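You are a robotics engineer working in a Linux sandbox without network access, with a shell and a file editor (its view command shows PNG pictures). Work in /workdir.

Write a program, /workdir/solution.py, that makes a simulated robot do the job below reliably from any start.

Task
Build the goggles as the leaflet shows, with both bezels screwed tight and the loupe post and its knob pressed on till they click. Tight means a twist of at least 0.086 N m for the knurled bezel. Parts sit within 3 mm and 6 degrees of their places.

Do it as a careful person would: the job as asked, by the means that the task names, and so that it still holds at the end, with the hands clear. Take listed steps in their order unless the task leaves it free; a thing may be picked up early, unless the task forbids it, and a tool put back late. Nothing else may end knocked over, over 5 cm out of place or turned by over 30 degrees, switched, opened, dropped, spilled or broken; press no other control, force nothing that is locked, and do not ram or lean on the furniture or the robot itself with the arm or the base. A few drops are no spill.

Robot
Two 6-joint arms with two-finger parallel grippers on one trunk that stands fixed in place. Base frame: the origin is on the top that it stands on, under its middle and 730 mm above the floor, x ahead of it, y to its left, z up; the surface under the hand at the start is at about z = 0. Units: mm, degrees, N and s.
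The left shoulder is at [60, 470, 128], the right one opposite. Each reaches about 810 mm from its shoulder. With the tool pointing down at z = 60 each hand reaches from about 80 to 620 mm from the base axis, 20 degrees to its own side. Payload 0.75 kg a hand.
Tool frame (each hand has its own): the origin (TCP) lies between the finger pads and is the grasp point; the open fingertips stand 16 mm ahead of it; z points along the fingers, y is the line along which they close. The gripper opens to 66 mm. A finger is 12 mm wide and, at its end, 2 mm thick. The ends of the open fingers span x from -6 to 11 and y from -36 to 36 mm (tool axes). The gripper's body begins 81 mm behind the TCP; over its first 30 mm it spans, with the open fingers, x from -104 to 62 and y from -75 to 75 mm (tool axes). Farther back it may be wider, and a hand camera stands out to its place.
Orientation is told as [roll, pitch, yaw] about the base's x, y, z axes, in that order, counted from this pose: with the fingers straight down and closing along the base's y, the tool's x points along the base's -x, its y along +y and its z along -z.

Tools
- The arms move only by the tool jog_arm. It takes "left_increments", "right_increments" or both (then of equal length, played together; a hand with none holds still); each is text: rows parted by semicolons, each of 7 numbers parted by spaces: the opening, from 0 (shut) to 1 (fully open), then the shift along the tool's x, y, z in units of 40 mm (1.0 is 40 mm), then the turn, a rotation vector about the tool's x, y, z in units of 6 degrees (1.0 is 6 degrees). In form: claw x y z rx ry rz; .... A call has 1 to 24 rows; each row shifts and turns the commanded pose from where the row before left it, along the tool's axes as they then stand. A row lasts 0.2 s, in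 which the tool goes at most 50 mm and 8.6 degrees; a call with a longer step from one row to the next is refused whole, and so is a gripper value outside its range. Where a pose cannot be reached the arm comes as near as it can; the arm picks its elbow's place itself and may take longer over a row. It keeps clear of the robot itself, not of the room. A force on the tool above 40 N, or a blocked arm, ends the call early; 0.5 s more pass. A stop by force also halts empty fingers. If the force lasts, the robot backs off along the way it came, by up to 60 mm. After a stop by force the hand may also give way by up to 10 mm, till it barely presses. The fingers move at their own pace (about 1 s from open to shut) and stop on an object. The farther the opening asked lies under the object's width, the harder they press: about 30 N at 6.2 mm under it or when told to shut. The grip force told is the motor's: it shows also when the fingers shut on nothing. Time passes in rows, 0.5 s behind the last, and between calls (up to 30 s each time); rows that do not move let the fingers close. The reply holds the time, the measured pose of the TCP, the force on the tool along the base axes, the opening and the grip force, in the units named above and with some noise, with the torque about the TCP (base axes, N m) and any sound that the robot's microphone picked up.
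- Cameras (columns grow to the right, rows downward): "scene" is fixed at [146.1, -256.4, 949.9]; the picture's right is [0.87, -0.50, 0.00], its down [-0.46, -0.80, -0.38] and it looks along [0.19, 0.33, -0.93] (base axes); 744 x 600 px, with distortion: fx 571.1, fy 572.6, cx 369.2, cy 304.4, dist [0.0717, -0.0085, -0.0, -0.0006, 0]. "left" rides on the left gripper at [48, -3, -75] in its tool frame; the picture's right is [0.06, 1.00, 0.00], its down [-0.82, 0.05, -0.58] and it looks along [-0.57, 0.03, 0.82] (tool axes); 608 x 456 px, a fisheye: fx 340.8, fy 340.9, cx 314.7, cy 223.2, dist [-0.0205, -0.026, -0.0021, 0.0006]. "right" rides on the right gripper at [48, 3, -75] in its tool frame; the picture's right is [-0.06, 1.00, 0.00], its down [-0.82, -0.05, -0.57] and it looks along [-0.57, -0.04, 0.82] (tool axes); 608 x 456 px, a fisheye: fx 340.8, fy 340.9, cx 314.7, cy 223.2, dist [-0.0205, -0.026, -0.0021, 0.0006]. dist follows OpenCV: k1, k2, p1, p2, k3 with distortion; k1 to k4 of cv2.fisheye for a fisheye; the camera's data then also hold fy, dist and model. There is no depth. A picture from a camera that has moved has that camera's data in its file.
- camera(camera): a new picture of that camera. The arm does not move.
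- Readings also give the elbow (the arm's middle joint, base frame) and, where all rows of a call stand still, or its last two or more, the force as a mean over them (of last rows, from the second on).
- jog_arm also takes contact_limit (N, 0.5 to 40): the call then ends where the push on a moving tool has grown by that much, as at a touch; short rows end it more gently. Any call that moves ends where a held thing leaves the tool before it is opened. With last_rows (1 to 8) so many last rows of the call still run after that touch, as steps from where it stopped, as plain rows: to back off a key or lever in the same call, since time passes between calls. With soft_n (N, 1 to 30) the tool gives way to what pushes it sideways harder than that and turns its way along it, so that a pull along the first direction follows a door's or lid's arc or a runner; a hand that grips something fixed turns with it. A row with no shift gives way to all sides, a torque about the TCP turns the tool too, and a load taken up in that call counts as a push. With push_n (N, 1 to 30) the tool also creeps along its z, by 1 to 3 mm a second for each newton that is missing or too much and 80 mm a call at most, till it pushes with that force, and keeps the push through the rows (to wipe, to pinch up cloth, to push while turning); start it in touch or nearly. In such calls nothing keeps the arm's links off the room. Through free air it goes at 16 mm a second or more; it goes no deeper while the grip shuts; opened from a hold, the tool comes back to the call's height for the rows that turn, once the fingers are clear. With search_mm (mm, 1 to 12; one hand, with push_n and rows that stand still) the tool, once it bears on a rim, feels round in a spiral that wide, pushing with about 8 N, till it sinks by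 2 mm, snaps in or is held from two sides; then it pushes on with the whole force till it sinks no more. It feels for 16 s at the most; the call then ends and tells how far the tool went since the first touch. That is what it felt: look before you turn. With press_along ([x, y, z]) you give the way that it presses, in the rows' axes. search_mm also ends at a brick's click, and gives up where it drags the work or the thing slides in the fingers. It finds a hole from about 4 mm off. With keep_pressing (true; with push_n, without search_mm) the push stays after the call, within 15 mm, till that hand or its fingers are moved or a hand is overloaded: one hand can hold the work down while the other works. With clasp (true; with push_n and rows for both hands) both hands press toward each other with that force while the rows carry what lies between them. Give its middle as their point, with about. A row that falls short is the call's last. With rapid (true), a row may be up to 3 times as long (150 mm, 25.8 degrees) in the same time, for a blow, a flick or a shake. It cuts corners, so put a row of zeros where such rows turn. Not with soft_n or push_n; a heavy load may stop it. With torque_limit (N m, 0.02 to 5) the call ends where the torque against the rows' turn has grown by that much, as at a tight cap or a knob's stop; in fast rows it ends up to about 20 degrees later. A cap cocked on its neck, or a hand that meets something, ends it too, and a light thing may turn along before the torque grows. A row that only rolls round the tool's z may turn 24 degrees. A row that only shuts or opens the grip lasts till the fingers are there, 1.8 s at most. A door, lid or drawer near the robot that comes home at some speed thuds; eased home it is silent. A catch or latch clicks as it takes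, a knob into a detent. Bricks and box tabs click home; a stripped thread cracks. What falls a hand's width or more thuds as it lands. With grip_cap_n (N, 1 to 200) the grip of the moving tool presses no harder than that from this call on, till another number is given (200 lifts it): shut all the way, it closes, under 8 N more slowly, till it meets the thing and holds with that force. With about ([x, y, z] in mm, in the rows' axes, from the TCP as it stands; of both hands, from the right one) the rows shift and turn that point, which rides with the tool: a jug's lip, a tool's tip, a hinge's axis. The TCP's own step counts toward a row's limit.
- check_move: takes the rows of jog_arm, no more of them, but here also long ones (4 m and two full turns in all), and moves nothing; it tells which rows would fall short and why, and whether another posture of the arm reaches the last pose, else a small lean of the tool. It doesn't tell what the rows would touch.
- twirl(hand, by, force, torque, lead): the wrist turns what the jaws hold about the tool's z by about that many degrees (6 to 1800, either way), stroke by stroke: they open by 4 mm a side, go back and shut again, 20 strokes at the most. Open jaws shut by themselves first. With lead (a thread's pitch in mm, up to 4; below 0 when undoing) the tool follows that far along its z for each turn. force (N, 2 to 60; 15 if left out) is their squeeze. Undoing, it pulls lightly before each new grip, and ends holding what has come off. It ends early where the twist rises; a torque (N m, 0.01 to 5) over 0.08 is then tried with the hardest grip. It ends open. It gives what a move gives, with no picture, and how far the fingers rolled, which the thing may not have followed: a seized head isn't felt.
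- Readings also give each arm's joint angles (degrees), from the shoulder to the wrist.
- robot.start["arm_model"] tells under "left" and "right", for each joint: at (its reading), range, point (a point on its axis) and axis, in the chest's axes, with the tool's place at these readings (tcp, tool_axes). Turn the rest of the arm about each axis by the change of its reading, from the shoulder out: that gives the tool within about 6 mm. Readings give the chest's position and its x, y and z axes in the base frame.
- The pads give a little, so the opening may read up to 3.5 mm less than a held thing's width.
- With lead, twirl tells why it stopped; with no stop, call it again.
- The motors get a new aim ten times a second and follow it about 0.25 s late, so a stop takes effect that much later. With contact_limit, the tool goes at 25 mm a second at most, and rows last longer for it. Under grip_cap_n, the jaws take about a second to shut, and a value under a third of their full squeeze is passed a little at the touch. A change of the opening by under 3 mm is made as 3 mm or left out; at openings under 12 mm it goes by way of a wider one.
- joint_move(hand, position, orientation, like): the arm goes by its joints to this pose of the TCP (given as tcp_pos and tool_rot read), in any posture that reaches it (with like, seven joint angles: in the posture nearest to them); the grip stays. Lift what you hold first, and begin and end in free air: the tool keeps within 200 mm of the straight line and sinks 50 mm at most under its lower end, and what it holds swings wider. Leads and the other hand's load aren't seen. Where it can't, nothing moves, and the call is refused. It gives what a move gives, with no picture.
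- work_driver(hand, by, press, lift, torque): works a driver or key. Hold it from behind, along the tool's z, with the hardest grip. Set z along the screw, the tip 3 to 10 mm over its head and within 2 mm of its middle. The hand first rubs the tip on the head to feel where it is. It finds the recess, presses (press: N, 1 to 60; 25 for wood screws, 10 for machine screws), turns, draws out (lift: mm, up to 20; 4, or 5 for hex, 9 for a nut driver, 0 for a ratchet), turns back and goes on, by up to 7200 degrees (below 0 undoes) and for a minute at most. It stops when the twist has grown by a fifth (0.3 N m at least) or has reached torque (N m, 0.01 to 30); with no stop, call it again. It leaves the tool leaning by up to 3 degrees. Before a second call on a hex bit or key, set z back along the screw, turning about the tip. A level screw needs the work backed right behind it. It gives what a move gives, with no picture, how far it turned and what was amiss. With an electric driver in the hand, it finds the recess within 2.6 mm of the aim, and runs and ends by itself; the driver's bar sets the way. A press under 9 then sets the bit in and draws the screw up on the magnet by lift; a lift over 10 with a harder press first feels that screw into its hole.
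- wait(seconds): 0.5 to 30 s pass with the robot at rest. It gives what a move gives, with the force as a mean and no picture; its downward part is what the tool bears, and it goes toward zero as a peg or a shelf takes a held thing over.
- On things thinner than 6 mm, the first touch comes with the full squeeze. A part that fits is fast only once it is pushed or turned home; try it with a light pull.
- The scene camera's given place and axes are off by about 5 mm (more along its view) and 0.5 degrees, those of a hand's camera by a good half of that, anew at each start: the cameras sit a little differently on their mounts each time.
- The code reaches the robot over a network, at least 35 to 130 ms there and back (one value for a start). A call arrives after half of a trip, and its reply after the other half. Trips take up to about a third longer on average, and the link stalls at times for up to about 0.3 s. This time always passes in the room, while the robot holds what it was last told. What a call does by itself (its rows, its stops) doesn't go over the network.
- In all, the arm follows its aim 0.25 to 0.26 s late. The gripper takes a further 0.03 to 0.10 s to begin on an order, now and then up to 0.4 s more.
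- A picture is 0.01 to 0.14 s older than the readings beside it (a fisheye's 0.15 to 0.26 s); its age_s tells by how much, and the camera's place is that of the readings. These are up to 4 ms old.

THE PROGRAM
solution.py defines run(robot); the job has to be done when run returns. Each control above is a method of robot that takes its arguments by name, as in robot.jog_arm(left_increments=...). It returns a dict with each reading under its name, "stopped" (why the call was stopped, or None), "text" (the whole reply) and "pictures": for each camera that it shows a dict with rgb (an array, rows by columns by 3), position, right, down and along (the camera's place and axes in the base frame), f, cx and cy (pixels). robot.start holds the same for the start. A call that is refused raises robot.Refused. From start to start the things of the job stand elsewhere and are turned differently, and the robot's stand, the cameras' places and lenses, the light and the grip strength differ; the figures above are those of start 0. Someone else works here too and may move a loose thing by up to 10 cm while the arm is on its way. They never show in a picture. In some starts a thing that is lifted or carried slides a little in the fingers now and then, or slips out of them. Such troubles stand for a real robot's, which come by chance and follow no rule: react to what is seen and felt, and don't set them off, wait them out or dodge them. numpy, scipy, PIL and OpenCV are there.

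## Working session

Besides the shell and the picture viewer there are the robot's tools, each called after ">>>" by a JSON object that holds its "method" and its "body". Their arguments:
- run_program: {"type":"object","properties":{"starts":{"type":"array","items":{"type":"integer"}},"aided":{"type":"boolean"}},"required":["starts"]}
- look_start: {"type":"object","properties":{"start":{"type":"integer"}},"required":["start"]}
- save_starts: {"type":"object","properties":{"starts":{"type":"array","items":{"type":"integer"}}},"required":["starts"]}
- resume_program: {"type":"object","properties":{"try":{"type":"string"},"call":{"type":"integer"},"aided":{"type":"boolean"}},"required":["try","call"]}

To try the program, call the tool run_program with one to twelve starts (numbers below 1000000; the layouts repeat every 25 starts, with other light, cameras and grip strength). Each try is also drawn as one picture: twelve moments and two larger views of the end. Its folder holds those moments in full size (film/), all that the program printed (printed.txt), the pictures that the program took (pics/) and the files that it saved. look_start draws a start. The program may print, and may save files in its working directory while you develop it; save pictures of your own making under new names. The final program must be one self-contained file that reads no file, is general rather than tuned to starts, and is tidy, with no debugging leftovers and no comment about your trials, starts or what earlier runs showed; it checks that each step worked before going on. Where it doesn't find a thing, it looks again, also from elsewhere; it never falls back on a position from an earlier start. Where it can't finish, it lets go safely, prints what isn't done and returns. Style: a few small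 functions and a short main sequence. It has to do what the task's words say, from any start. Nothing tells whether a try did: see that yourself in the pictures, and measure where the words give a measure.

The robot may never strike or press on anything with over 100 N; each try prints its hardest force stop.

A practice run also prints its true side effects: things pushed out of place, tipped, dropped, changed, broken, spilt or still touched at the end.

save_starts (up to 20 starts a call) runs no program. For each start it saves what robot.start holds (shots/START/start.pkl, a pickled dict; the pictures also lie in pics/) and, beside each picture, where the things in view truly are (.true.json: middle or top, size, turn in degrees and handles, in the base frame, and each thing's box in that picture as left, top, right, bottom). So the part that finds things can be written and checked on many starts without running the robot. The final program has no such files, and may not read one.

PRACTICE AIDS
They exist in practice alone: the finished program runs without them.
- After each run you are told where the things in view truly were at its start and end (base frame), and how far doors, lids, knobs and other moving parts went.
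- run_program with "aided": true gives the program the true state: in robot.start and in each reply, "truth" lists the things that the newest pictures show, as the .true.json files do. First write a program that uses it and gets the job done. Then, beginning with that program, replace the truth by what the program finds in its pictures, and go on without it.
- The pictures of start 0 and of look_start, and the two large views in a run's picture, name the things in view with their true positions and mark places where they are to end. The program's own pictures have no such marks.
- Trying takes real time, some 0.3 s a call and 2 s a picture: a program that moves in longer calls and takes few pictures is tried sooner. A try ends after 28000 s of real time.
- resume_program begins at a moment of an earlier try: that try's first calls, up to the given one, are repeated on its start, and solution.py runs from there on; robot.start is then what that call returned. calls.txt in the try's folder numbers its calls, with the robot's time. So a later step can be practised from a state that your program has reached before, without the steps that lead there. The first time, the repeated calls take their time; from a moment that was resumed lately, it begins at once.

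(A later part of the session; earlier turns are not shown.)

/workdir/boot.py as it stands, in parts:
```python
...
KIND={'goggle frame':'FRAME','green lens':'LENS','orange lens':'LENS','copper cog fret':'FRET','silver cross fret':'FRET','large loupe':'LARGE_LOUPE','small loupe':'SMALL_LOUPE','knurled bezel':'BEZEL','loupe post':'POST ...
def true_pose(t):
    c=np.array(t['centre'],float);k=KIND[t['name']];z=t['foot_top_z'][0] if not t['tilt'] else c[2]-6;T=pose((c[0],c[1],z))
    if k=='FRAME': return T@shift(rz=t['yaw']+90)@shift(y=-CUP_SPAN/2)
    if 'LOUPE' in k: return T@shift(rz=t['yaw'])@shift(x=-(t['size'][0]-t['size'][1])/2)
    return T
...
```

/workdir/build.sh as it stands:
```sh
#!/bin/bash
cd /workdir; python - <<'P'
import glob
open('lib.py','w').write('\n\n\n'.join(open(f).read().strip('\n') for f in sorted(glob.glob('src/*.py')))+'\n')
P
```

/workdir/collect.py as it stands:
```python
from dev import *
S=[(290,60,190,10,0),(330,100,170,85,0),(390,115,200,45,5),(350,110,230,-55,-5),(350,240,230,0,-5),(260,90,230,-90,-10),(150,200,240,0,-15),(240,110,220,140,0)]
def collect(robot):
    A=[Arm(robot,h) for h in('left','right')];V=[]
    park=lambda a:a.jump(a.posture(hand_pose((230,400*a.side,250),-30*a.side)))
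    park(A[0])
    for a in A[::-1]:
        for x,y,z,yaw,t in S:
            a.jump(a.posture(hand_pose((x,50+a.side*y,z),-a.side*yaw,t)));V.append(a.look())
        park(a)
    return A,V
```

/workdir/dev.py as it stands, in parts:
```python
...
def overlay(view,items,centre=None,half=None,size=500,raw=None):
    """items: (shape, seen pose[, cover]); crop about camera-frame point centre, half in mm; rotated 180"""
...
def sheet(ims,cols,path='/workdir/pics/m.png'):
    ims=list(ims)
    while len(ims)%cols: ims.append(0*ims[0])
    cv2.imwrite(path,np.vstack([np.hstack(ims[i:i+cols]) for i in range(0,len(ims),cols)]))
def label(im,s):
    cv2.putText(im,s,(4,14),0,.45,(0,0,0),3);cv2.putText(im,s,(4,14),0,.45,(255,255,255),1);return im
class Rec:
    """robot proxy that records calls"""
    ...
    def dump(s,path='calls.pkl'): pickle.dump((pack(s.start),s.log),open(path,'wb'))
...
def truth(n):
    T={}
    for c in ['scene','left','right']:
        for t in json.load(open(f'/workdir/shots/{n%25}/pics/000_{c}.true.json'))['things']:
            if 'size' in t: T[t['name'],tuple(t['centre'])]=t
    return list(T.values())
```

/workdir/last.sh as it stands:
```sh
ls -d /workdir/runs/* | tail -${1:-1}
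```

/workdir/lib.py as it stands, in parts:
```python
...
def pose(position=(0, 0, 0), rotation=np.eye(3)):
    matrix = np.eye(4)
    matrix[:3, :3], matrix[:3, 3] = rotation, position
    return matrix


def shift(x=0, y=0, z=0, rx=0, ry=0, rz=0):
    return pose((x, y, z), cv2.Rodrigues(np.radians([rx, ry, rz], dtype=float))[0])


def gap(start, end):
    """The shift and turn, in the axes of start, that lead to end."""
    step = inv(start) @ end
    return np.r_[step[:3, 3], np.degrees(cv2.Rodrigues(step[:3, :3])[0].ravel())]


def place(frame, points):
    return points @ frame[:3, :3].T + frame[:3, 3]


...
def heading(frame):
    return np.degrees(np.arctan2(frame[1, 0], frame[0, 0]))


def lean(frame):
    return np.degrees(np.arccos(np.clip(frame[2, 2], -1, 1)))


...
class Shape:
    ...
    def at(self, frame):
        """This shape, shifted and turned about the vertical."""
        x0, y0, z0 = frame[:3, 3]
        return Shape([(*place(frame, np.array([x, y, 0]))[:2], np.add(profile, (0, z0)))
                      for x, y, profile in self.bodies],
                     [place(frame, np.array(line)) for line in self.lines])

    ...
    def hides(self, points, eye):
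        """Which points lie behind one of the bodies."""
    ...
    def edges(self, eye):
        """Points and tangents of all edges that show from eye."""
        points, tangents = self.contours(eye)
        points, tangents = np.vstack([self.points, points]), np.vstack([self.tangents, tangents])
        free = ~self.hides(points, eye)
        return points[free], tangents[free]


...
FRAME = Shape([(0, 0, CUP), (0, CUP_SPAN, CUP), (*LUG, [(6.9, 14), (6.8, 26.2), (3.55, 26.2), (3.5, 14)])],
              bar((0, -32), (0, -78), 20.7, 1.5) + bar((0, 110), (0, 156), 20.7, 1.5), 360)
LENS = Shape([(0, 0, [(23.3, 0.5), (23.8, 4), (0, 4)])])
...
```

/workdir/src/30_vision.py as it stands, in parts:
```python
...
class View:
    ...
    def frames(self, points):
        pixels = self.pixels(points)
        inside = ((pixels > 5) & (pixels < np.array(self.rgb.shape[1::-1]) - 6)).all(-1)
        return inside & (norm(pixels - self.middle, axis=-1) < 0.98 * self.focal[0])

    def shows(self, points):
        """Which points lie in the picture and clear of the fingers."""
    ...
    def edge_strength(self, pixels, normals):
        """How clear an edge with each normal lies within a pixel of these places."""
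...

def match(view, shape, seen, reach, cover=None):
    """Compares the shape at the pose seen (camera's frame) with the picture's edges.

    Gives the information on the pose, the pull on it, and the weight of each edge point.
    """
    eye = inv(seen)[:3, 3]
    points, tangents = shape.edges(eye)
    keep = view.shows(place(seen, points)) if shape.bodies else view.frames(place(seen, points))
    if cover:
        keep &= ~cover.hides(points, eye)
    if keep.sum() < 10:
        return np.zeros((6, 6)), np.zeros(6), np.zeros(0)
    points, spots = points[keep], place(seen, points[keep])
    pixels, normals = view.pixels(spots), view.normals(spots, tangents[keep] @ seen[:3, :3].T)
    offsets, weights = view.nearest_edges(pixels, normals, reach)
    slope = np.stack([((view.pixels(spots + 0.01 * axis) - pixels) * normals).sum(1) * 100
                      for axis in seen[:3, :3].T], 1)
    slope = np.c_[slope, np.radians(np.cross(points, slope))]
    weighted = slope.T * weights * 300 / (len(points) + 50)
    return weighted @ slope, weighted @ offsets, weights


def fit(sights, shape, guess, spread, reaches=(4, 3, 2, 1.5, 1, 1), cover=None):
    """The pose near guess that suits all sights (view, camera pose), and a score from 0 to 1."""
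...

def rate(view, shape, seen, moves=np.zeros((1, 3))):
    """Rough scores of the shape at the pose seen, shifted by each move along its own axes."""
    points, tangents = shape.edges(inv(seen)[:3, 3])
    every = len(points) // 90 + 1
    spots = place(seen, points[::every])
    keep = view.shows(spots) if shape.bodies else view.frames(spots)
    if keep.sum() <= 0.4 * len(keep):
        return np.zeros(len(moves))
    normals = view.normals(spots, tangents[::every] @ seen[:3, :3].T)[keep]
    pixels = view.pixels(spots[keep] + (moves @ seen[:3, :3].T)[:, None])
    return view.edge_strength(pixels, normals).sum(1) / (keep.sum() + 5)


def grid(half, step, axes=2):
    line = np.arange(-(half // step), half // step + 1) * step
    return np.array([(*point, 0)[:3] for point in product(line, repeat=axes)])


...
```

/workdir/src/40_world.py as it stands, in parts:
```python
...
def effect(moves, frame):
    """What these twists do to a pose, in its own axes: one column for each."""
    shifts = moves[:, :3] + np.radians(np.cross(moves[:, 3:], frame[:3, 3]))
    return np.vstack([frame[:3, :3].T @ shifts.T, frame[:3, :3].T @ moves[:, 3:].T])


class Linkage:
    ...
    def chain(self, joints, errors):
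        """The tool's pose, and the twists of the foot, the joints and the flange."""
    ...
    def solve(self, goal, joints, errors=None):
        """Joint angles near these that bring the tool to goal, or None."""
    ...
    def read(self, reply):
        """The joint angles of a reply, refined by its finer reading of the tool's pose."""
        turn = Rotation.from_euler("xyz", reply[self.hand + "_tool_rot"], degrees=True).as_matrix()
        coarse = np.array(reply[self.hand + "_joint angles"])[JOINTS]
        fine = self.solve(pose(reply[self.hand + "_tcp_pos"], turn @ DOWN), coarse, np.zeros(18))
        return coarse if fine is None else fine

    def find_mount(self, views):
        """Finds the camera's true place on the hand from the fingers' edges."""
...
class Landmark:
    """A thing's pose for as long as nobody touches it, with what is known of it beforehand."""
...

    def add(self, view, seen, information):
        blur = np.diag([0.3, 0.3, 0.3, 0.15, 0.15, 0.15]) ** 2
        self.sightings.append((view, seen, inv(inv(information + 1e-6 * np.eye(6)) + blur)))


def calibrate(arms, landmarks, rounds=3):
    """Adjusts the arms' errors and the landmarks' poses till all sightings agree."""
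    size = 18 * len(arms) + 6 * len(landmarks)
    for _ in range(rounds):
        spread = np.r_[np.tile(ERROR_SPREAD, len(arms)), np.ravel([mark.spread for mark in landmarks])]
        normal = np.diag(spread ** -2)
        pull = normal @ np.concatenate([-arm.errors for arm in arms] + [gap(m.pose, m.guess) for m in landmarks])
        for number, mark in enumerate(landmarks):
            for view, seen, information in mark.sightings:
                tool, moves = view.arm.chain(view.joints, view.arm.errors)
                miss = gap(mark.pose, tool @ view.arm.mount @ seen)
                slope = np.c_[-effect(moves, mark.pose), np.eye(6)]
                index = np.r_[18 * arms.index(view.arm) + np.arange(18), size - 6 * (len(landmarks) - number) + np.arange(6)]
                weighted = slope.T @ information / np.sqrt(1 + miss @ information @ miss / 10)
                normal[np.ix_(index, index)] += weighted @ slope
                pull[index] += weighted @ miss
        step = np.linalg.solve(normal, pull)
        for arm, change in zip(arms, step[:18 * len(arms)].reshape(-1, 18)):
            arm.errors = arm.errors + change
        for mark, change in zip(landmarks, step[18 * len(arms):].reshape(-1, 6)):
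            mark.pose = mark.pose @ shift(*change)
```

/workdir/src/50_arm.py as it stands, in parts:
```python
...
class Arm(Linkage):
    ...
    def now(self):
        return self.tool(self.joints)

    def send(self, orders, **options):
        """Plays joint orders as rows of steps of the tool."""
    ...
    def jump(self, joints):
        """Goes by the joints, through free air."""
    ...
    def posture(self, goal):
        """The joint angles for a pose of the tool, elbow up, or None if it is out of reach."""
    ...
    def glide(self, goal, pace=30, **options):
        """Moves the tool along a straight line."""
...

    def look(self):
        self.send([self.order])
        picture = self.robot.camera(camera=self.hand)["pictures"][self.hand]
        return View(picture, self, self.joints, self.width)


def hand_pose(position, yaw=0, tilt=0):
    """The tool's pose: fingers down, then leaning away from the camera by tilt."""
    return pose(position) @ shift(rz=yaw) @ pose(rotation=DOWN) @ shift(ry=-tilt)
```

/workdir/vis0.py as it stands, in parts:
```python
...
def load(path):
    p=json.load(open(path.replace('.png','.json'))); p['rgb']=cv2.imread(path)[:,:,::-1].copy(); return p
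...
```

```bash
cd /workdir; cat $(./last.sh)/log.txt | sed 's/  */ /g'
```

```text
(347, -27, 115) 1 up [-0.5 0.8 46.6] first [-0.8 -0.2 11. ] n 21 min z -1.7 tilt [-0.4 -0.8 -0.1] z 9.3 7.4 5.6 3.4 3.4 2.9 2.2 -0.4 -0.8 -0.8 -1.7 -1.7 -1.5 xy 0.4 0.5 0.4 0.8 0.6 0.7 1.4 0.6 0.5 0.4 0.8 0.8 1.1
(347, -27, 115) 2 up [ 0.6 -0.3 40.8] first [2.1 0.6 9.2] n 25 min z -1.3 tilt [-0.4 -0.9 -0. ] z 4.7 3.2 0.7 0.8 1.0 1.7 1.1 1.2 0.7 0.7 -1.0 -0.9 -1.3 xy 1.5 1.7 1.0 0.7 0.7 0.5 0.5 0.5 0.7 0.7 0.4 0.4 0.6
(347, -27, 115) 3 up [-0.1 -0.8 41.6] first [-0.2 -0. 5.5] n 4 min z -0.5 tilt [ 0. 0.3 -0. ] z 2.4 2.2 2.0 -0.5 xy 0.4 0.4 0.4 0.1
(347, -27, 115) 1 up [-0.8 -0.1 42.6] first [-1.4 -1.6 1.5] n 5 min z 0.2 tilt [0. 0.1 0. ] z 1.9 7.7 7.4 1.2 0.2 xy 2.0 1.8 2.4 0.7 0.4
(347, -27, 115) 2 up [ 0.3 0.5 45.5] first [ 0.2 -0.3 3.7] n 25 min z -2.1 tilt [ 0. -0.4 0. ] z 2.1 2.1 0.6 0.6 0.6 0.5 -1.5 -2.1 -2.0 -1.9 -1.8 -1.3 1.0 xy 0.5 0.4 0.9 0.8 0.7 1.2 0.5 0.3 0.3 0.3 0.6 0.8 0.5
(347, -27, 115) 3 up [-0.4 -1.4 43.2] first [-0.2 -0.4 5.4] n 11 min z -4.9 tilt [ 0.2 0.8 -0.1] z 0.2 -1.6 -1.3 -4.9 -2.4 1.0 1.0 0.9 0.8 0.5 0.2 xy 0.5 0.6 1.0 0.8 1.0 0.6 0.6 0.6 0.6 0.2 0.4
(325, 11, 105) 1 up [-0.9 0.1 42.5] first [-0.7 -0.1 6.3] n 25 min z -2.7 tilt [-0.4 -0.3 0.3] z 6.2 6.4 6.3 1.7 -0.7 -0.6 -0.3 2.4 2.2 2.1 -2.6 -2.7 -2.4 xy 0.9 0.6 1.1 0.4 0.8 0.9 0.9 0.9 1.0 1.0 0.8 0.7 1.0
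(325, 11, 105) 2 up [ 0.2 0.2 41.4] first [-0.1 -0.7 5.4] n 11 min z -1.7 tilt [-0.2 0.1 0.1] z 5.6 6.0 1.1 1.1 1.3 -1.7 0.9 1.2 0.6 0.6 0.1 xy 0.6 0.9 0.6 0.7 0.7 1.6 0.1 0.1 0.0 0.1 0.2
(325, 11, 105) 3 up [ 0.7 -0.3 40.1] first [-0.8 0.5 4.9] n 25 min z -2.0 tilt [-0.5 -0.2 -0. ] z 4.0 2.0 0.8 1.1 0.5 -0.1 -0.3 0.1 0.6 -0.5 -0.1 3.3 2.3 xy 1.3 1.6 1.1 1.0 1.1 1.0 1.0 0.5 0.4 0.5 0.4 0.5 1.4
(325, 11, 105) 1 up [-1.1 -0.4 40.1] first [-0.9 -1.2 5.3] n 15 min z -1.8 tilt [-0.3 -0.5 0.1] z 5.0 5.2 5.3 5.4 3.8 -1.7 -1.8 -1.6 -1.5 -1.3 -1.1 -0.5 4.1 xy 1.4 1.2 0.1 1.3 1.5 0.5 0.4 0.3 0.3 0.6 0.6 0.5 0.5
(325, 11, 105) 2 up [-0.3 -0.2 40.6] first [ 0.1 -0.7 6. ] n 25 min z -2.5 tilt [-0.6 -0.2 -0.2] z 4.4 3.3 2.3 0.8 0.9 1.1 -2.5 -2.3 -1.6 1.4 1.7 1.9 1.9 xy 0.5 0.4 0.6 0.4 0.4 0.1 0.2 0.2 0.2 0.3 0.3 0.3 0.4
(325, 11, 105) 3 up [-0.2 -1.8 39.2] first [-0.4 1.2 11.9] n 25 min z -3.3 tilt [-0.4 -0.4 -0.4] z 6.2 3.3 3.5 0.0 0.2 0.5 1.2 2.2 -1.3 -2.4 -1.8 1.8 0.8 xy 0.7 0.9 0.1 0.7 0.7 0.7 0.4 1.9 0.9 0.4 0.6 1.0 0.3
(325, 89, 105) 1 up [-0.7 -1. 41.9] first [-1. -0.4 7.9] n 25 min z -4.3 tilt [ 0.2 -0.4 -0.3] z 8.0 8.4 8.2 0.1 0.3 1.6 2.4 3.5 3.9 2.1 0.1 -4.1 -4.3 xy 1.0 0.9 1.4 1.4 1.1 0.8 0.6 0.4 1.0 1.1 0.5 0.7 1.3
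(325, 89, 105) 2 up [-1.4 0.8 39.8] first [-0.4 -0.3 3.8] n 3 min z 0.0 tilt [-0. -0. 0.2] z 4.1 2.4 0.0 xy 0.4 0.7 0.1
(325, 89, 105) 3 up [ 0.2 -1. 44.9] first [ 0.7 -0.3 9.8] n 25 min z -2.2 tilt [ 0. -0.8 0.1] z 8.4 4.7 -0.1 0.1 0.7 0.9 1.3 2.0 2.3 -2.2 -1.3 1.3 1.4 xy 0.9 1.0 1.2 0.8 0.2 0.9 0.9 0.8 1.4 1.0 1.1 0.6 0.9
(325, 89, 105) 1 up [ 1.1 0.8 39.6] first [1.2 1. 4.2] n 12 min z -2.1 tilt [-0.1 -0.1 -0.1] z 3.0 3.3 3.6 -2.1 -1.8 1.1 1.8 2.3 2.6 2.0 0.5 0.3 xy 0.5 0.6 1.3 1.1 1.1 0.7 1.5 1.4 1.2 1.2 1.2 0.2
(325, 89, 105) 2 up [-0.3 -0. 46.4] first [0.3 0.2 6.1] n 25 min z -3.9 tilt [-0.1 0.1 0. ] z 3.9 3.5 4.8 5.2 5.4 -0.3 -0.3 0.7 0.9 0.9 -0.8 -3.8 -3.9 xy 0.5 0.6 0.6 1.0 1.6 1.3 1.2 0.3 0.4 0.7 0.7 1.4 1.7
(325, 89, 105) 3 up [-0.7 -0.9 44.2] first [-0. -0.3 5.7] n 25 min z -5.8 tilt [ 0.4 1. -0.3] z 5.0 3.2 1.5 -2.1 -5.8 -0.9 -1.4 -1.5 -1.5 -1.5 1.2 1.3 1.3 xy 0.4 0.8 1.0 0.3 2.2 1.3 1.1 0.2 1.0 1.2 1.0 1.0 1.1
(350, -165, 90) 1 up [ 0.1 -0.3 44.2] first [-0.3 1. 7.9] n 5 min z -0.1 tilt [ 0. 0.1 -0.3] z 5.7 3.5 2.0 0.8 -0.1 xy 1.6 1.5 0.7 0.6 0.2
(350, -165, 90) 2 up [-0.3 -0.7 47.6] first [0.6 0.1 8.9] n 22 min z -1.3 tilt [-0. -0.1 -0.3] z 6.6 3.5 1.2 -0.6 -0.7 -1.1 -1.1 -1.2 -1.3 -0.4 -0.3 -0.2 -0.2 xy 0.6 0.4 0.6 0.3 0.3 0.3 0.6 0.6 2.2 0.8 1.2 1.2 1.2
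(350, -165, 90) 3 up [ 0.1 0.4 46.8] first [1.4 2.3 6.5] n 18 min z -1.4 tilt [ 0. 0.1 -0. ] z 3.4 1.0 0.0 -0.2 -0.4 -0.9 -1.0 -1.4 -1.4 -0.9 1.1 1.3 1.2 xy 0.5 1.4 0.9 0.8 1.2 0.5 0.4 0.5 1.1 1.2 0.5 0.4 0.5
(350, -165, 90) 1 up [-0.2 -0.6 48.4] first [ 0.9 -0.9 8.5] n 10 min z -0.6 tilt [ 0.2 0.3 -0.2] z 6.0 3.4 1.1 -0.3 -0.5 -0.6 -0.6 -0.6 -0.4 0.1 xy 1.4 0.9 0.4 0.8 0.7 0.8 0.8 1.2 0.9 0.2
(350, -165, 90) 2 up [-0.8 -0.2 47.1] first [-0. 0.3 9.4] n 5 min z 0.1 tilt [-0.3 -0.3 -0.1] z 7.2 4.3 1.7 0.4 0.1 xy 0.4 0.6 0.5 0.5 0.1
(350, -165, 90) 3 up [-1.1 -2.3 48.1] first [ 0.8 -1.8 7.9] n 19 min z -0.9 tilt [ 0.1 -0.3 0. ] z 4.3 1.2 0.1 -0.1 -0.3 -0.7 -0.9 -0.9 -0.9 -0.8 0.3 0.4 0.6 xy 1.7 1.1 1.9 1.7 1.0 1.0 0.7 0.6 1.1 1.1 0.9 0.4 0.4
```

```bash
cd /workdir
python - <<'E'
p='src/40_world.py';s=open(p).read()
s=s.replace('''    def add(self, view, seen, information):
        blur = np.diag([0.3, 0.3, 0.3, 0.15, 0.15, 0.15]) ** 2
        self.sightings.append((view, seen, inv(inv(information + 1e-6 * np.eye(6)) + blur)))
''','''    def add(self, view, shape, found, cover=None):
        """Notes where the view alone, free of all that was known, has the thing."""
        seen = inv(view.camera()) @ found
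        information, pull, _ = match(view, shape, seen, 1, cover)
        seen = seen @ shift(*np.linalg.solve(information + 0.01 * np.eye(6), pull))
        blur = np.diag([0.25, 0.25, 0.25, 0.15, 0.15, 0.15]) ** 2
        self.sightings.append((view.arm, view.joints, seen, inv(inv(information + 1e-6 * np.eye(6)) + blur)))
''').replace('''for view, seen, information in mark.sightings:
                tool, moves = view.arm.chain(view.joints, view.arm.errors)
                miss = gap(mark.pose, tool @ view.arm.mount @ seen)''','''for arm, joints, seen, information in mark.sightings:
                tool, moves = arm.chain(joints, arm.errors)
                miss = gap(mark.pose, tool @ arm.mount @ seen)''').replace('arms.index(view.arm)','arms.index(arm)')
open(p,'w').write(s)
p='src/30_vision.py';s=open(p).read()
s+='''

def track(view, shape, guess, half, spread, cover=None):
    """The shape's pose within about half of guess, and its score."""
    camera = view.camera()
    seen = inv(camera) @ guess
    moves = grid(half, norm(seen[:3, 3]) / 190)
    best = moves[(rate(view, shape, seen, moves, cover) - 0.02 * norm(moves, axis=1) / (half + 1)).argmax()]
    return fit([(view, camera)], shape, guess @ pose(best), spread, (3, 2, 1.5, 1, 1), cover)
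'''
s=s.replace('''moves=np.zeros((1, 3))):''','''moves, cover=None):''')
s=s.replace('''    eye = inv(seen)[:3, 3]
    points, tangents = shape.edges(eye)
    keep = view.shows(place(seen, points)) if shape.bodies else view.frames(place(seen, points))
    if cover:
        keep &= ~cover.hides(points, eye)
    if keep.sum() < 10:
        return np.zeros((6, 6)), np.zeros(6), np.zeros(0)
    points, spots = points[keep], place(seen, points[keep])
    pixels, normals = view.pixels(spots), view.normals(spots, tangents[keep] @ seen[:3, :3].T)
''','''    points, spots, normals = outline(view, shape, seen, cover)
    if len(points) < 10:
        return np.zeros((6, 6)), np.zeros(6), np.zeros(0)
    pixels = view.pixels(spots)
''').replace('''def match(''','''def outline(view, shape, seen, cover):
    """The shape's edge points that show, in its own and the camera's frame, and their normals."""
    eye = inv(seen)[:3, 3]
    points, tangents = shape.edges(eye)
    spots = place(seen, points)
    keep = view.shows(spots) if shape.bodies else view.frames(spots)
    if cover:
        keep &= ~cover.hides(points, eye)
    return points[keep], spots[keep], view.normals(spots[keep], tangents[keep] @ seen[:3, :3].T)


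def match(''')
a=s.index("    points, tangents = shape.edges(inv(seen)");b=s.index("def grid")
s=s[:a]+'''    _, spots, normals = outline(view, shape, seen, cover)
    every = len(spots) // 120 + 1
    pixels = view.pixels(spots[::every] + (moves @ seen[:3, :3].T)[:, None])
    return view.edge_strength(pixels, normals[::every]).sum(1) / (len(spots[::every]) + 10)


'''+s[b:]
open(p,'w').write(s)
p='src/50_arm.py';s=open(p).read()
s=s.replace('''    def look(self):''','''    def settle(self, goal, point, across, below, above, tries=40):
        """Steps till a point of the tool lies where goal has it; base, elbow and wrist do the work."""
        for _ in range(tries):
            tool, moves = self.chain(self.joints, self.errors)
            miss = place(goal, point) - place(tool, point)
            if norm(miss[:2]) < across and -above < miss[2] < below:
                return True
            step = np.r_[0.7 * miss[:2], np.clip(0.5 * miss[2], -2, 3)]
            turn = np.zeros(6)
            turn[::2] = np.linalg.solve(effect(moves[6:12:2], pose(place(tool, point)))[:3], step)
            self.send([self.order + turn])
        return False

    def grip(self, opening, **options):
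        self.opening = opening
        self.send([self.order], **options)

    def look(self):''')
open(p,'w').write(s)
E
./build.sh
cat > harness.py <<'E'
"""dev: truth-guided survey, state saving for resume"""
from collect import *
from boot import KIND,true_pose
import re
LOG=open('log.txt','a')
def say(*a): print(*[np.round(x,2) if isinstance(x,(float,np.floating)) else x for x in a],file=LOG,flush=True)
class W: pass
def survey(robot):
    n=int(re.search(r'start(\d+)',os.getcwd()).group(1));w=W();A,V=collect(robot)
    for a in A: a.find_mount([v for v in V if v.arm is a][::2])
    tt=[t for t in truth(n) if t['name'] in KIND];tt.sort(key=lambda t:t['name']!='goggle frame')
    for rnd,half in enumerate((40,14,5,4)):
        M=[]
        for k,t in enumerate(tt if rnd else tt[:1]):
            sh=getattr(lib,KIND[t['name']]);tl=10 if t['tilt'] else .1
            m=Landmark(true_pose(t),[1,1,2 if t['tilt'] else .2,tl,tl,1]);M.append(m);m.name=t['name'];m.shape=sh
            g=old[k].pose if rnd>1 else m.pose;tl=3 if rnd<2 or t['tilt'] else .5
            for v in V:
                if norm(v.camera()[:3,3]-g[:3,3])>420: continue
                T,s=track(v,sh,g,half,[5,5,max(1,half/3),tl,tl,5])
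                if s>.5: m.add(v,sh,T)
        calibrate(A,M,6);old=M
    w.A=A;w.L,w.R=A;w.M=M;w.P={}
    for m in M: w.P[m.name.split()[0]+(('L' if m.pose[1,3]>50 else 'R') if 'bezel' in m.name else 'k' if 'knob' in m.name else '')]=m
    return w
def save(w,robot,name):
    for a in w.A: a.robot=None
    n=int(re.search(r'start(\d+)',os.getcwd()).group(1))
    pickle.dump((w,robot.n),open(f'/workdir/state/{name}_{n}.pkl','wb'));say('SAVED',name,'call',robot.n,os.path.basename(os.getcwd()))
    for a in w.A: a.robot=robot
def restore(robot,name):
    n=int(re.search(r'start(\d+)',os.getcwd()).group(1));w,k=pickle.load(open(f'/workdir/state/{name}_{n}.pkl','rb'));r=Rec(robot,k)
    for a in w.A: a.robot=r
    return w,r
SH=[]
def show(v,items,text,half=60,at=(0,0,0)):
    C=v.camera();it=[(i[0],inv(C)@i[1],*i[2:]) for i in items];c=place(it[0][1],np.array(at,float))
    SH.append(label(overlay(v,it,c,half,400),text));SH.append(overlay(v,[],c,half,400));sheet(SH[-16:],4,'sheet.png');sheet(SH[-16:],4)
def see(w,v,key,half=6,cover=None,shape=None,fresh=False):
    m=w.P[key];sh=shape or m.shape;T,s=track(v,sh,m.pose,half,[3,3,1,.5,.5,3],cover);d=gap(m.pose,T)
    if s>.5:
        if fresh or norm(d[:2])>1.5 or abs(d[5])>1.5:
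            n=Landmark(pose((*T[:2,3],m.guess[2,3]))@shift(rz=heading(T)),[50,50,*m.spread[2:5],50]);n.name,n.shape=m.name,m.shape;w.P[key]=m=n;w.M.append(n)
        m.add(v,sh,T,cover);calibrate(w.A,w.M,2)
        T,s=fit([(v,v.camera())],sh,m.pose,[2,2,.3,.2,.2,2],(2,1.5,1,1),cover)
    say('see',key,'score',s,'moved',d,'vs mark',gap(m.pose,T),'at',T[:3,3]);return T
def park(a): a.jump(a.posture(hand_pose((230,400*a.side,250),-30*a.side)))
def up(T,h): return pose((0,0,h))@T
def state(a,tag): r=a.reply;say(tag,'tip',place(a.now(),np.array([3.6,0,16])),'w',a.width,'F',r[a.hand+'_contact_force'],'M',r[a.hand+'_moment'],'stop',r['stopped'],'|',[l for l in r['text'].split('\n') if not re.match(r'(left|right)_|chest|clock',l)])
E
mkdir -p state; cat > solution.py <<'E'
import sys; sys.path.insert(0,'/workdir')
from harness import *
def run(robot):
    r=Rec(robot);w=survey(r);save(w,r,'survey')
    a=w.L;P=np.array([3.6,0,16-2.2])
    def grasp(T,yaw): return hand_pose(place(T,np.array([0,0,4.])),yaw)@pose(-P)
    G=grasp(w.P['orange'].pose,-35);a.jump(a.posture(up(G,90)));a.glide(up(G,40))
    v=a.look();T=see(w,v,'orange');show(v,[(LENS,T)],'lens');G=grasp(T,-35)
    a.grip(58);a.glide(up(G,5),pace=12);say(a.settle(G,P,1,.4,.4),r.n);state(a,'at grasp')
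    a.grip(0);state(a,'shut');hold=inv(a.now())@T;say('hold',gap(inv(G)@T,hold))
    a.glide(up(a.now(),40),pace=12);state(a,'lifted');v=a.look()
    H,s=fit([(v,a.mount)],LENS,hold,[2,1,1,2,5,.1]);say('in hand',s,gap(hold,H),H[:3,3]);show(v,[(LENS,a.now()@H)],'held')
    F=w.P['goggle'].pose;seat=F@shift(z=36);G=hand_pose(seat[:3,3],-50)@pose(-H[:3,3])
    a.glide(up(a.now(),50));a.glide(up(G,60)@shift(x=-35))
    for k,g in enumerate((up(G,60)@shift(x=-35),up(G,15))):
        a.glide(g);v=a.look();H,s=fit([(v,a.mount)],LENS,H,[2,1,1,2,5,.1]);say('in hand',s,H[:3,3],lean(a.now()@H))
        cover=LENS.at(inv(F)@a.now()@H);F=see(w,v,'goggle',cover=cover);show(v,[(FRAME,F,cover),(LENS,a.now()@H)],'frame',80,(0,20,30))
    w.H=H;w.F=F;save(w,r,'lensover');r.dump()
E
```

```text
(no output)
```

>>> {"method": "run_program", "body": {"starts": [2]}}

```text
start 2: the program crashed; ended at 69 s after 65 calls; force stops 0; side effects: gg lens r is still touched; picture: runs/015_start2/film.png
truly, at the start (base frame, mm): goggle frame middle [325.0, 50.0, 27.0], turned -90.0 degrees; green lens middle [350.0, -165.0, 21.0], turned -90.0 degrees; orange lens middle [415.0, 220.0, 21.0], turned -90.0 degrees; copper cog fret middle [415.0, -110.0, 21.0], turned -90.0 degrees; silver cross fret middle [350.0, 265.0, 21.0], turned -90.0 degrees; large loupe middle [455.0, 37.0, 15.0], turned -4.0 degrees; small loupe middle [479.0, -111.0, 15.0], turned -110.0 degrees; knurled bezel middle [275.0, 225.0, 15.0], turned -90.0 degrees; knurled bezel middle [241.0, -208.0, 15.0], turned -128.0 degrees; loupe post middle [440.0, -35.0, 40.0], turned -90.0 degrees; copper knob middle [485.0, -177.0, 17.0], turned -17.0 degrees; beige project board middle [370.0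, 50.0, 10.0], turned -90.0 degrees; goggles leaflet middle [640.0, 50.0, 133.0], turned -90.0 degrees
truly, at the end (base frame, mm): goggle frame middle [325.0, 50.0, 27.0], turned -90.0 degrees; green lens middle [350.0, -165.0, 21.0], turned -90.0 degrees; orange lens middle [416.0, 220.0, 115.0], turned -90.0 degrees; copper cog fret middle [415.0, -110.0, 21.0], turned -90.0 degrees; silver cross fret middle [350.0, 265.0, 21.0], turned -90.0 degrees; large loupe middle [455.0, 37.0, 15.0], turned -4.0 degrees; small loupe middle [479.0, -111.0, 15.0], turned -110.0 degrees; knurled bezel middle [275.0, 225.0, 15.0], turned -90.0 degrees; knurled bezel middle [241.0, -208.0, 15.0], turned -128.0 degrees; loupe post middle [440.0, -35.0, 40.0], turned -90.0 degrees; copper knob middle [485.0, -177.0, 17.0], turned -17.0 degrees; beige project board middle [370.0, 50.0, 10.0], turned -90.0 degrees; goggles leaflet middle [640.0, 50.0, 133.0], turned -90.0 degrees
Traceback (most recent call last):
  File "solution.py", line 14, in run
    a.glide(up(a.now(),50));a.glide(up(G,60)@shift(x=-35))
                            ~~~~~~~^^^^^^^^^^^^^^^^^^^^^^^
  File "/workdir/lib.py", line 533, in glide
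    raise Trouble(f"the {self.hand} arm cannot reach there")
lib.Trouble: the left arm cannot reach there
```

```bash
cd /workdir; cat > lg.sh <<'E'
for d in $(/workdir/last.sh ${1:-1}); do echo $d; cat $d/log.txt | sed 's/  */ /g'; tail -5 $d/printed.txt; done
E
chmod +x lg.sh; ./lg.sh
```

```text
/workdir/runs/015_start2
SAVED survey call 51 015_start2
see orange score 0.85 moved [ 1.03 0.52 0.55 -0.32 -0.3 0. ] vs mark [ 0.64 0.46 0.38 -0.1 -0.1 0. ] at [415.62 220.79 19.24]
True 60
at grasp tip [415.42 221.65 21.21] w 57.9 F [-1.8, 0.0, 1.2] M [-0.01, 0.03, 0.04] stop None | ["left joints allow a turn about the tool's z of: [170.0, -180.0]"]
shut tip [415.74 221.54 21.13] w 45.8 F [-1.7, 2.2, 1.3] M [-0.1, -0.09, -0.01] stop None | ["left joints allow a turn about the tool's z of: [170.0, -180.0]"]
hold [-0.14 -0.74 -0.09 0.28 0.4 -0.11]
lifted tip [416.28 221.61 62.96] w 45.8 F [0.2, 0.1, -3.4] M [-0.09, -0.08, 0.03] stop None | ["left joints allow a turn about the tool's z of: [170.0, -180.0]"]
in hand 0.83 [ 0.44 0.61 -0.42 -0.67 -1.15 0. ] [ 3.28 0.07 18.31]
    a.glide(up(a.now(),50));a.glide(up(G,60)@shift(x=-35))
                            ~~~~~~~^^^^^^^^^^^^^^^^^^^^^^^
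  File "/workdir/lib.py", line 533, in glide
    raise Trouble(f"the {self.hand} arm cannot reach there")
lib.Trouble: the left arm cannot reach there
```

View /workdir/pics/m.png

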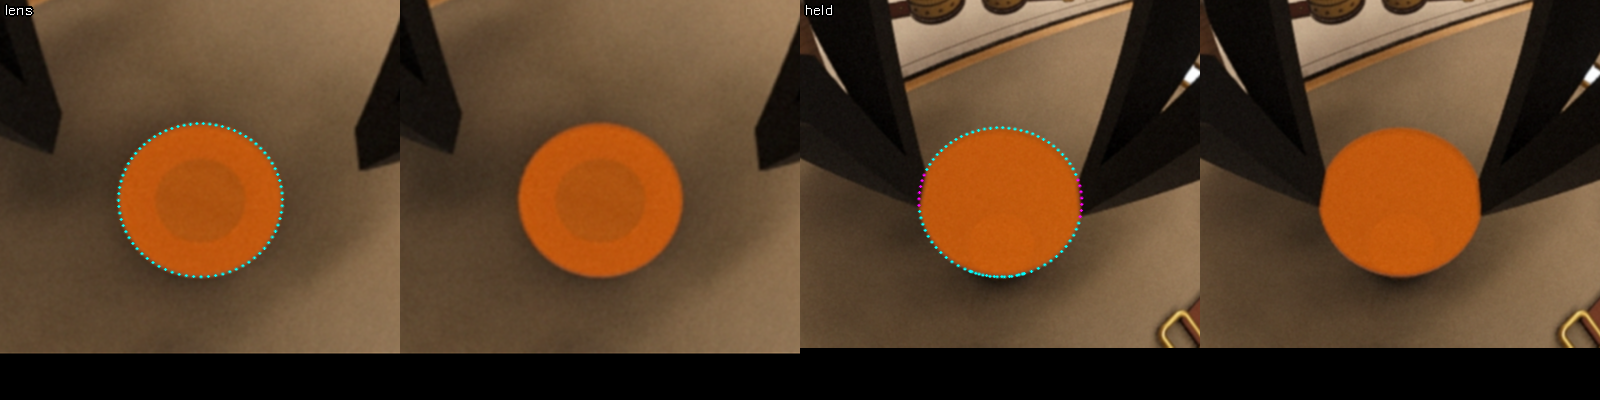

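```bash
cd /workdir; ls; cat src/10_geometry.py src/20_shapes.py
```

```text
__pycache__
boot.py
build.sh
cand.pkl
cand.py
collect.py
dev.py
errfit.py
fing.py
fing2.py
fitkit.py
fitkit2.py
fitkit3.py
geo.py
harness.py
kin.py
last.sh
lg.sh
lib.py
mont.py
pics
plot.py
poses0.pkl
poses1.pkl
poses2.pkl
runs
shots
show_true.py
solution.py
src
start0
state
t.py
t2.py
vis0.py
vis1.py
"""Builds the leaflet's goggles with two arms, guided by the cameras on their hands.

Lengths are in mm, angles in degrees, forces in N. A pose is a 4 x 4 matrix; a small
change of pose is six numbers: a shift and a rotation vector.
"""
from itertools import product

import cv2
import numpy as np
from numpy.linalg import inv, norm
from scipy.spatial.transform import Rotation


class Trouble(Exception):
    """A step did not work out."""


# ---------------------------------------------------------------- poses

def pose(position=(0, 0, 0), rotation=np.eye(3)):
    matrix = np.eye(4)
    matrix[:3, :3], matrix[:3, 3] = rotation, position
    return matrix


def shift(x=0, y=0, z=0, rx=0, ry=0, rz=0):
    return pose((x, y, z), cv2.Rodrigues(np.radians([rx, ry, rz], dtype=float))[0])


def gap(start, end):
    """The shift and turn, in the axes of start, that lead to end."""
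    step = inv(start) @ end
    return np.r_[step[:3, 3], np.degrees(cv2.Rodrigues(step[:3, :3])[0].ravel())]


def place(frame, points):
    return points @ frame[:3, :3].T + frame[:3, 3]


def unit(vectors):
    return vectors / (norm(vectors, axis=-1, keepdims=True) + 1e-12)


def heading(frame):
    return np.degrees(np.arctan2(frame[1, 0], frame[0, 0]))


def lean(frame):
    return np.degrees(np.arccos(np.clip(frame[2, 2], -1, 1)))


def wrap(angle, period=360):
    return (angle + period / 2) % period - period / 2
# ---------------------------------------------------------------- the parts' shapes

class Shape:
    """Turned bodies (x, y, profile of radii and heights) and straight edges (end, end).

    A profile runs up the outside, over the top and down the inside. The first body
    stands on the origin; a search looks for it alone and then turns the rest about it.
    The shape repeats after a turn by period; 0 stands for a round one.
    """

    def __init__(self, bodies=(), lines=(), period=0):
        self.bodies, self.lines, self.period = list(bodies), list(lines), period
        points, tangents, cones = [], [], []
        for x, y, profile in self.bodies:
            profile = np.array(profile, float)
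            cones += [(x, y, *a, *b) for a, b in zip(profile, profile[1:])]
            runs = unit(np.diff(profile, axis=0))
            sharp = np.r_[True, (runs[1:] * runs[:-1]).sum(1) < 0.8, True]
            for radius, z in profile[sharp & (profile[:, 0] > 0)]:
                angle = np.linspace(0, 2 * np.pi, int(16 + 2.5 * radius), endpoint=False)
                cos, sin = np.cos(angle), np.sin(angle)
                points.append(np.c_[x + radius * cos, y + radius * sin, z + 0 * cos])
                tangents.append(np.c_[-sin, cos, 0 * cos])
        for a, b in np.array(self.lines, float):
            count = int(norm(b - a) / 2) + 1
            points.append(np.linspace(a, b, 2 * count + 1)[1::2])
            tangents.append(np.tile(unit(b - a), (count, 1)))
        self.points, self.tangents = np.vstack(points), np.vstack(tangents)
        self.cones = np.array(cones).reshape(-1, 6)
        self.walls = np.array([
            (x, y, r0 + u * (r1 - r0), z0 + u * (z1 - z0), (r0 - r1) / (z1 - z0))
            for x, y, r0, z0, r1, z1 in cones if z1 > z0
            for u in np.linspace(0, 1, 2 * int(0.6 + np.hypot(z1 - z0, r1 - r0) / 1.6) + 1)[1::2]
        ]).reshape(-1, 5)

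    def at(self, frame):
        """This shape, shifted and turned about the vertical."""
        x0, y0, z0 = frame[:3, 3]
        return Shape([(*place(frame, np.array([x, y, 0]))[:2], np.add(profile, (0, z0)))
                      for x, y, profile in self.bodies],
                     [place(frame, np.array(line)) for line in self.lines])

    def __add__(self, other):
        return Shape(self.bodies + other.bodies, self.lines + other.lines)

    def contours(self, eye):
        """Points and tangents where the sight from eye grazes a curved wall."""
        x, y, radius, z, slope = np.tile(self.walls, (2, 1)).T
        cos = (radius - slope * (eye[2] - z)) / (np.hypot(eye[0] - x, eye[1] - y) + 1e-9)
        side = np.repeat([1, -1], len(self.walls))
        angle = np.arctan2(eye[1] - y, eye[0] - x) + side * np.arccos(np.clip(cos, -1, 1))
        normals = np.c_[np.cos(angle), np.sin(angle), slope]
        points = np.c_[x + radius * np.cos(angle), y + radius * np.sin(angle), z]
        return points[abs(cos) < 1], unit(np.cross(normals, eye - points))[abs(cos) < 1]

    def hides(self, points, eye):
        """Which points lie behind one of the bodies."""
        x, y, r0, z0, r1, z1 = self.cones.T[:, :, None]
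        sight = unit(eye - points)
        climb = np.where(abs(sight[:, 2]) < 1e-4, 1e-4, sight[:, 2])
        t0, dt = (z0 - points[:, 2]) / climb, (z1 - z0) / climb
        px, py = points[:, 0] - x + t0 * sight[:, 0], points[:, 1] - y + t0 * sight[:, 1]
        dx, dy, dr = dt * sight[:, 0], dt * sight[:, 1], r1 - r0
        a, b = dx * dx + dy * dy - dr * dr + 1e-9, px * dx + py * dy - r0 * dr
        square = b * b - a * (px * px + py * py - r0 * r0)
        u = (np.sqrt(abs(square)) * np.array([1, -1])[:, None, None] - b) / a
        return ((square > 0) & (u >= 0) & (u <= 1) & (t0 + u * dt > 0.3)).any((0, 1))

    def edges(self, eye):
        """Points and tangents of all edges that show from eye."""
        points, tangents = self.contours(eye)
        points, tangents = np.vstack([self.points, points]), np.vstack([self.tangents, tangents])
        free = ~self.hides(points, eye)
        return points[free], tangents[free]


def bar(start, end, width, z):
    """The two upper edges of a flat bar."""
    side = unit(np.array([start[1] - end[1], end[0] - start[0], 0])) * width / 2
    return [(np.r_[start, z] + s, np.r_[end, z] + s) for s in (side, -side)]


def spokes(count, first, inner, outer, width, z):
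    angles = np.radians(first + np.arange(count) * 360 / count)
    return [line for way in np.c_[np.cos(angles), np.sin(angles)]
            for line in bar(inner * way, outer * way, width, z)]


def loupe(radius):
    ring = [(radius + 0.6, 0), (radius - 0.2, 4), (radius - 2.45, 4.7), (radius - 1.7, 3.5)]
    hub = [(6.85, 0), (6.85, 12), (2.8, 12), (3.2, 0)]
    return Shape([(0, 0, ring), (LOUPE_ARM, 0, hub)], bar((radius + 1, 0), (LOUPE_ARM - 7, 0), 3.9, 2.7), 360)


BOARD_TOP, PEDESTAL_TOP = 9.0, 19.0
CUP_SPAN, LUG, LOUPE_ARM = 78, (22, -38.1), 44
CUP = [(28.9, 0), (28.1, 26.2), (25.5, 26.8), (24.9, 36), (24.3, 30.8), (20.6, 30.8), (20.6, 3.2)]
FRAME = Shape([(0, 0, CUP), (0, CUP_SPAN, CUP), (*LUG, [(6.9, 14), (6.8, 26.2), (3.55, 26.2), (3.5, 14)])],
              bar((0, -32), (0, -78), 20.7, 1.5) + bar((0, 110), (0, 156), 20.7, 1.5), 360)
LENS = Shape([(0, 0, [(23.3, 0.5), (23.8, 4), (0, 4)])])
FRET = Shape([(0, 0, [(23.2, 0.5), (23.65, 3), (19.2, 3), (20, 0.5)])])
BEZEL = Shape([(0, 0, [(29.8, 1.4), (29.6, 10), (27.6, 12), (21.15, 12), (22, 10)])])
POST = Shape([(0, 0, [(6.8, 10.8), (6.8, 27.2), (2.8, 27.2), (2.9, 61), (1.8, 62), (0, 62)])])
KNOB = Shape([(0, 0, [(7.7, 0), (8.1, 8), (7.9, 10.1), (6.9, 12.3), (4.7, 13.8), (2.5, 14.7), (0, 15)])])
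LARGE_LOUPE, SMALL_LOUPE = loupe(17), loupe(12)
```

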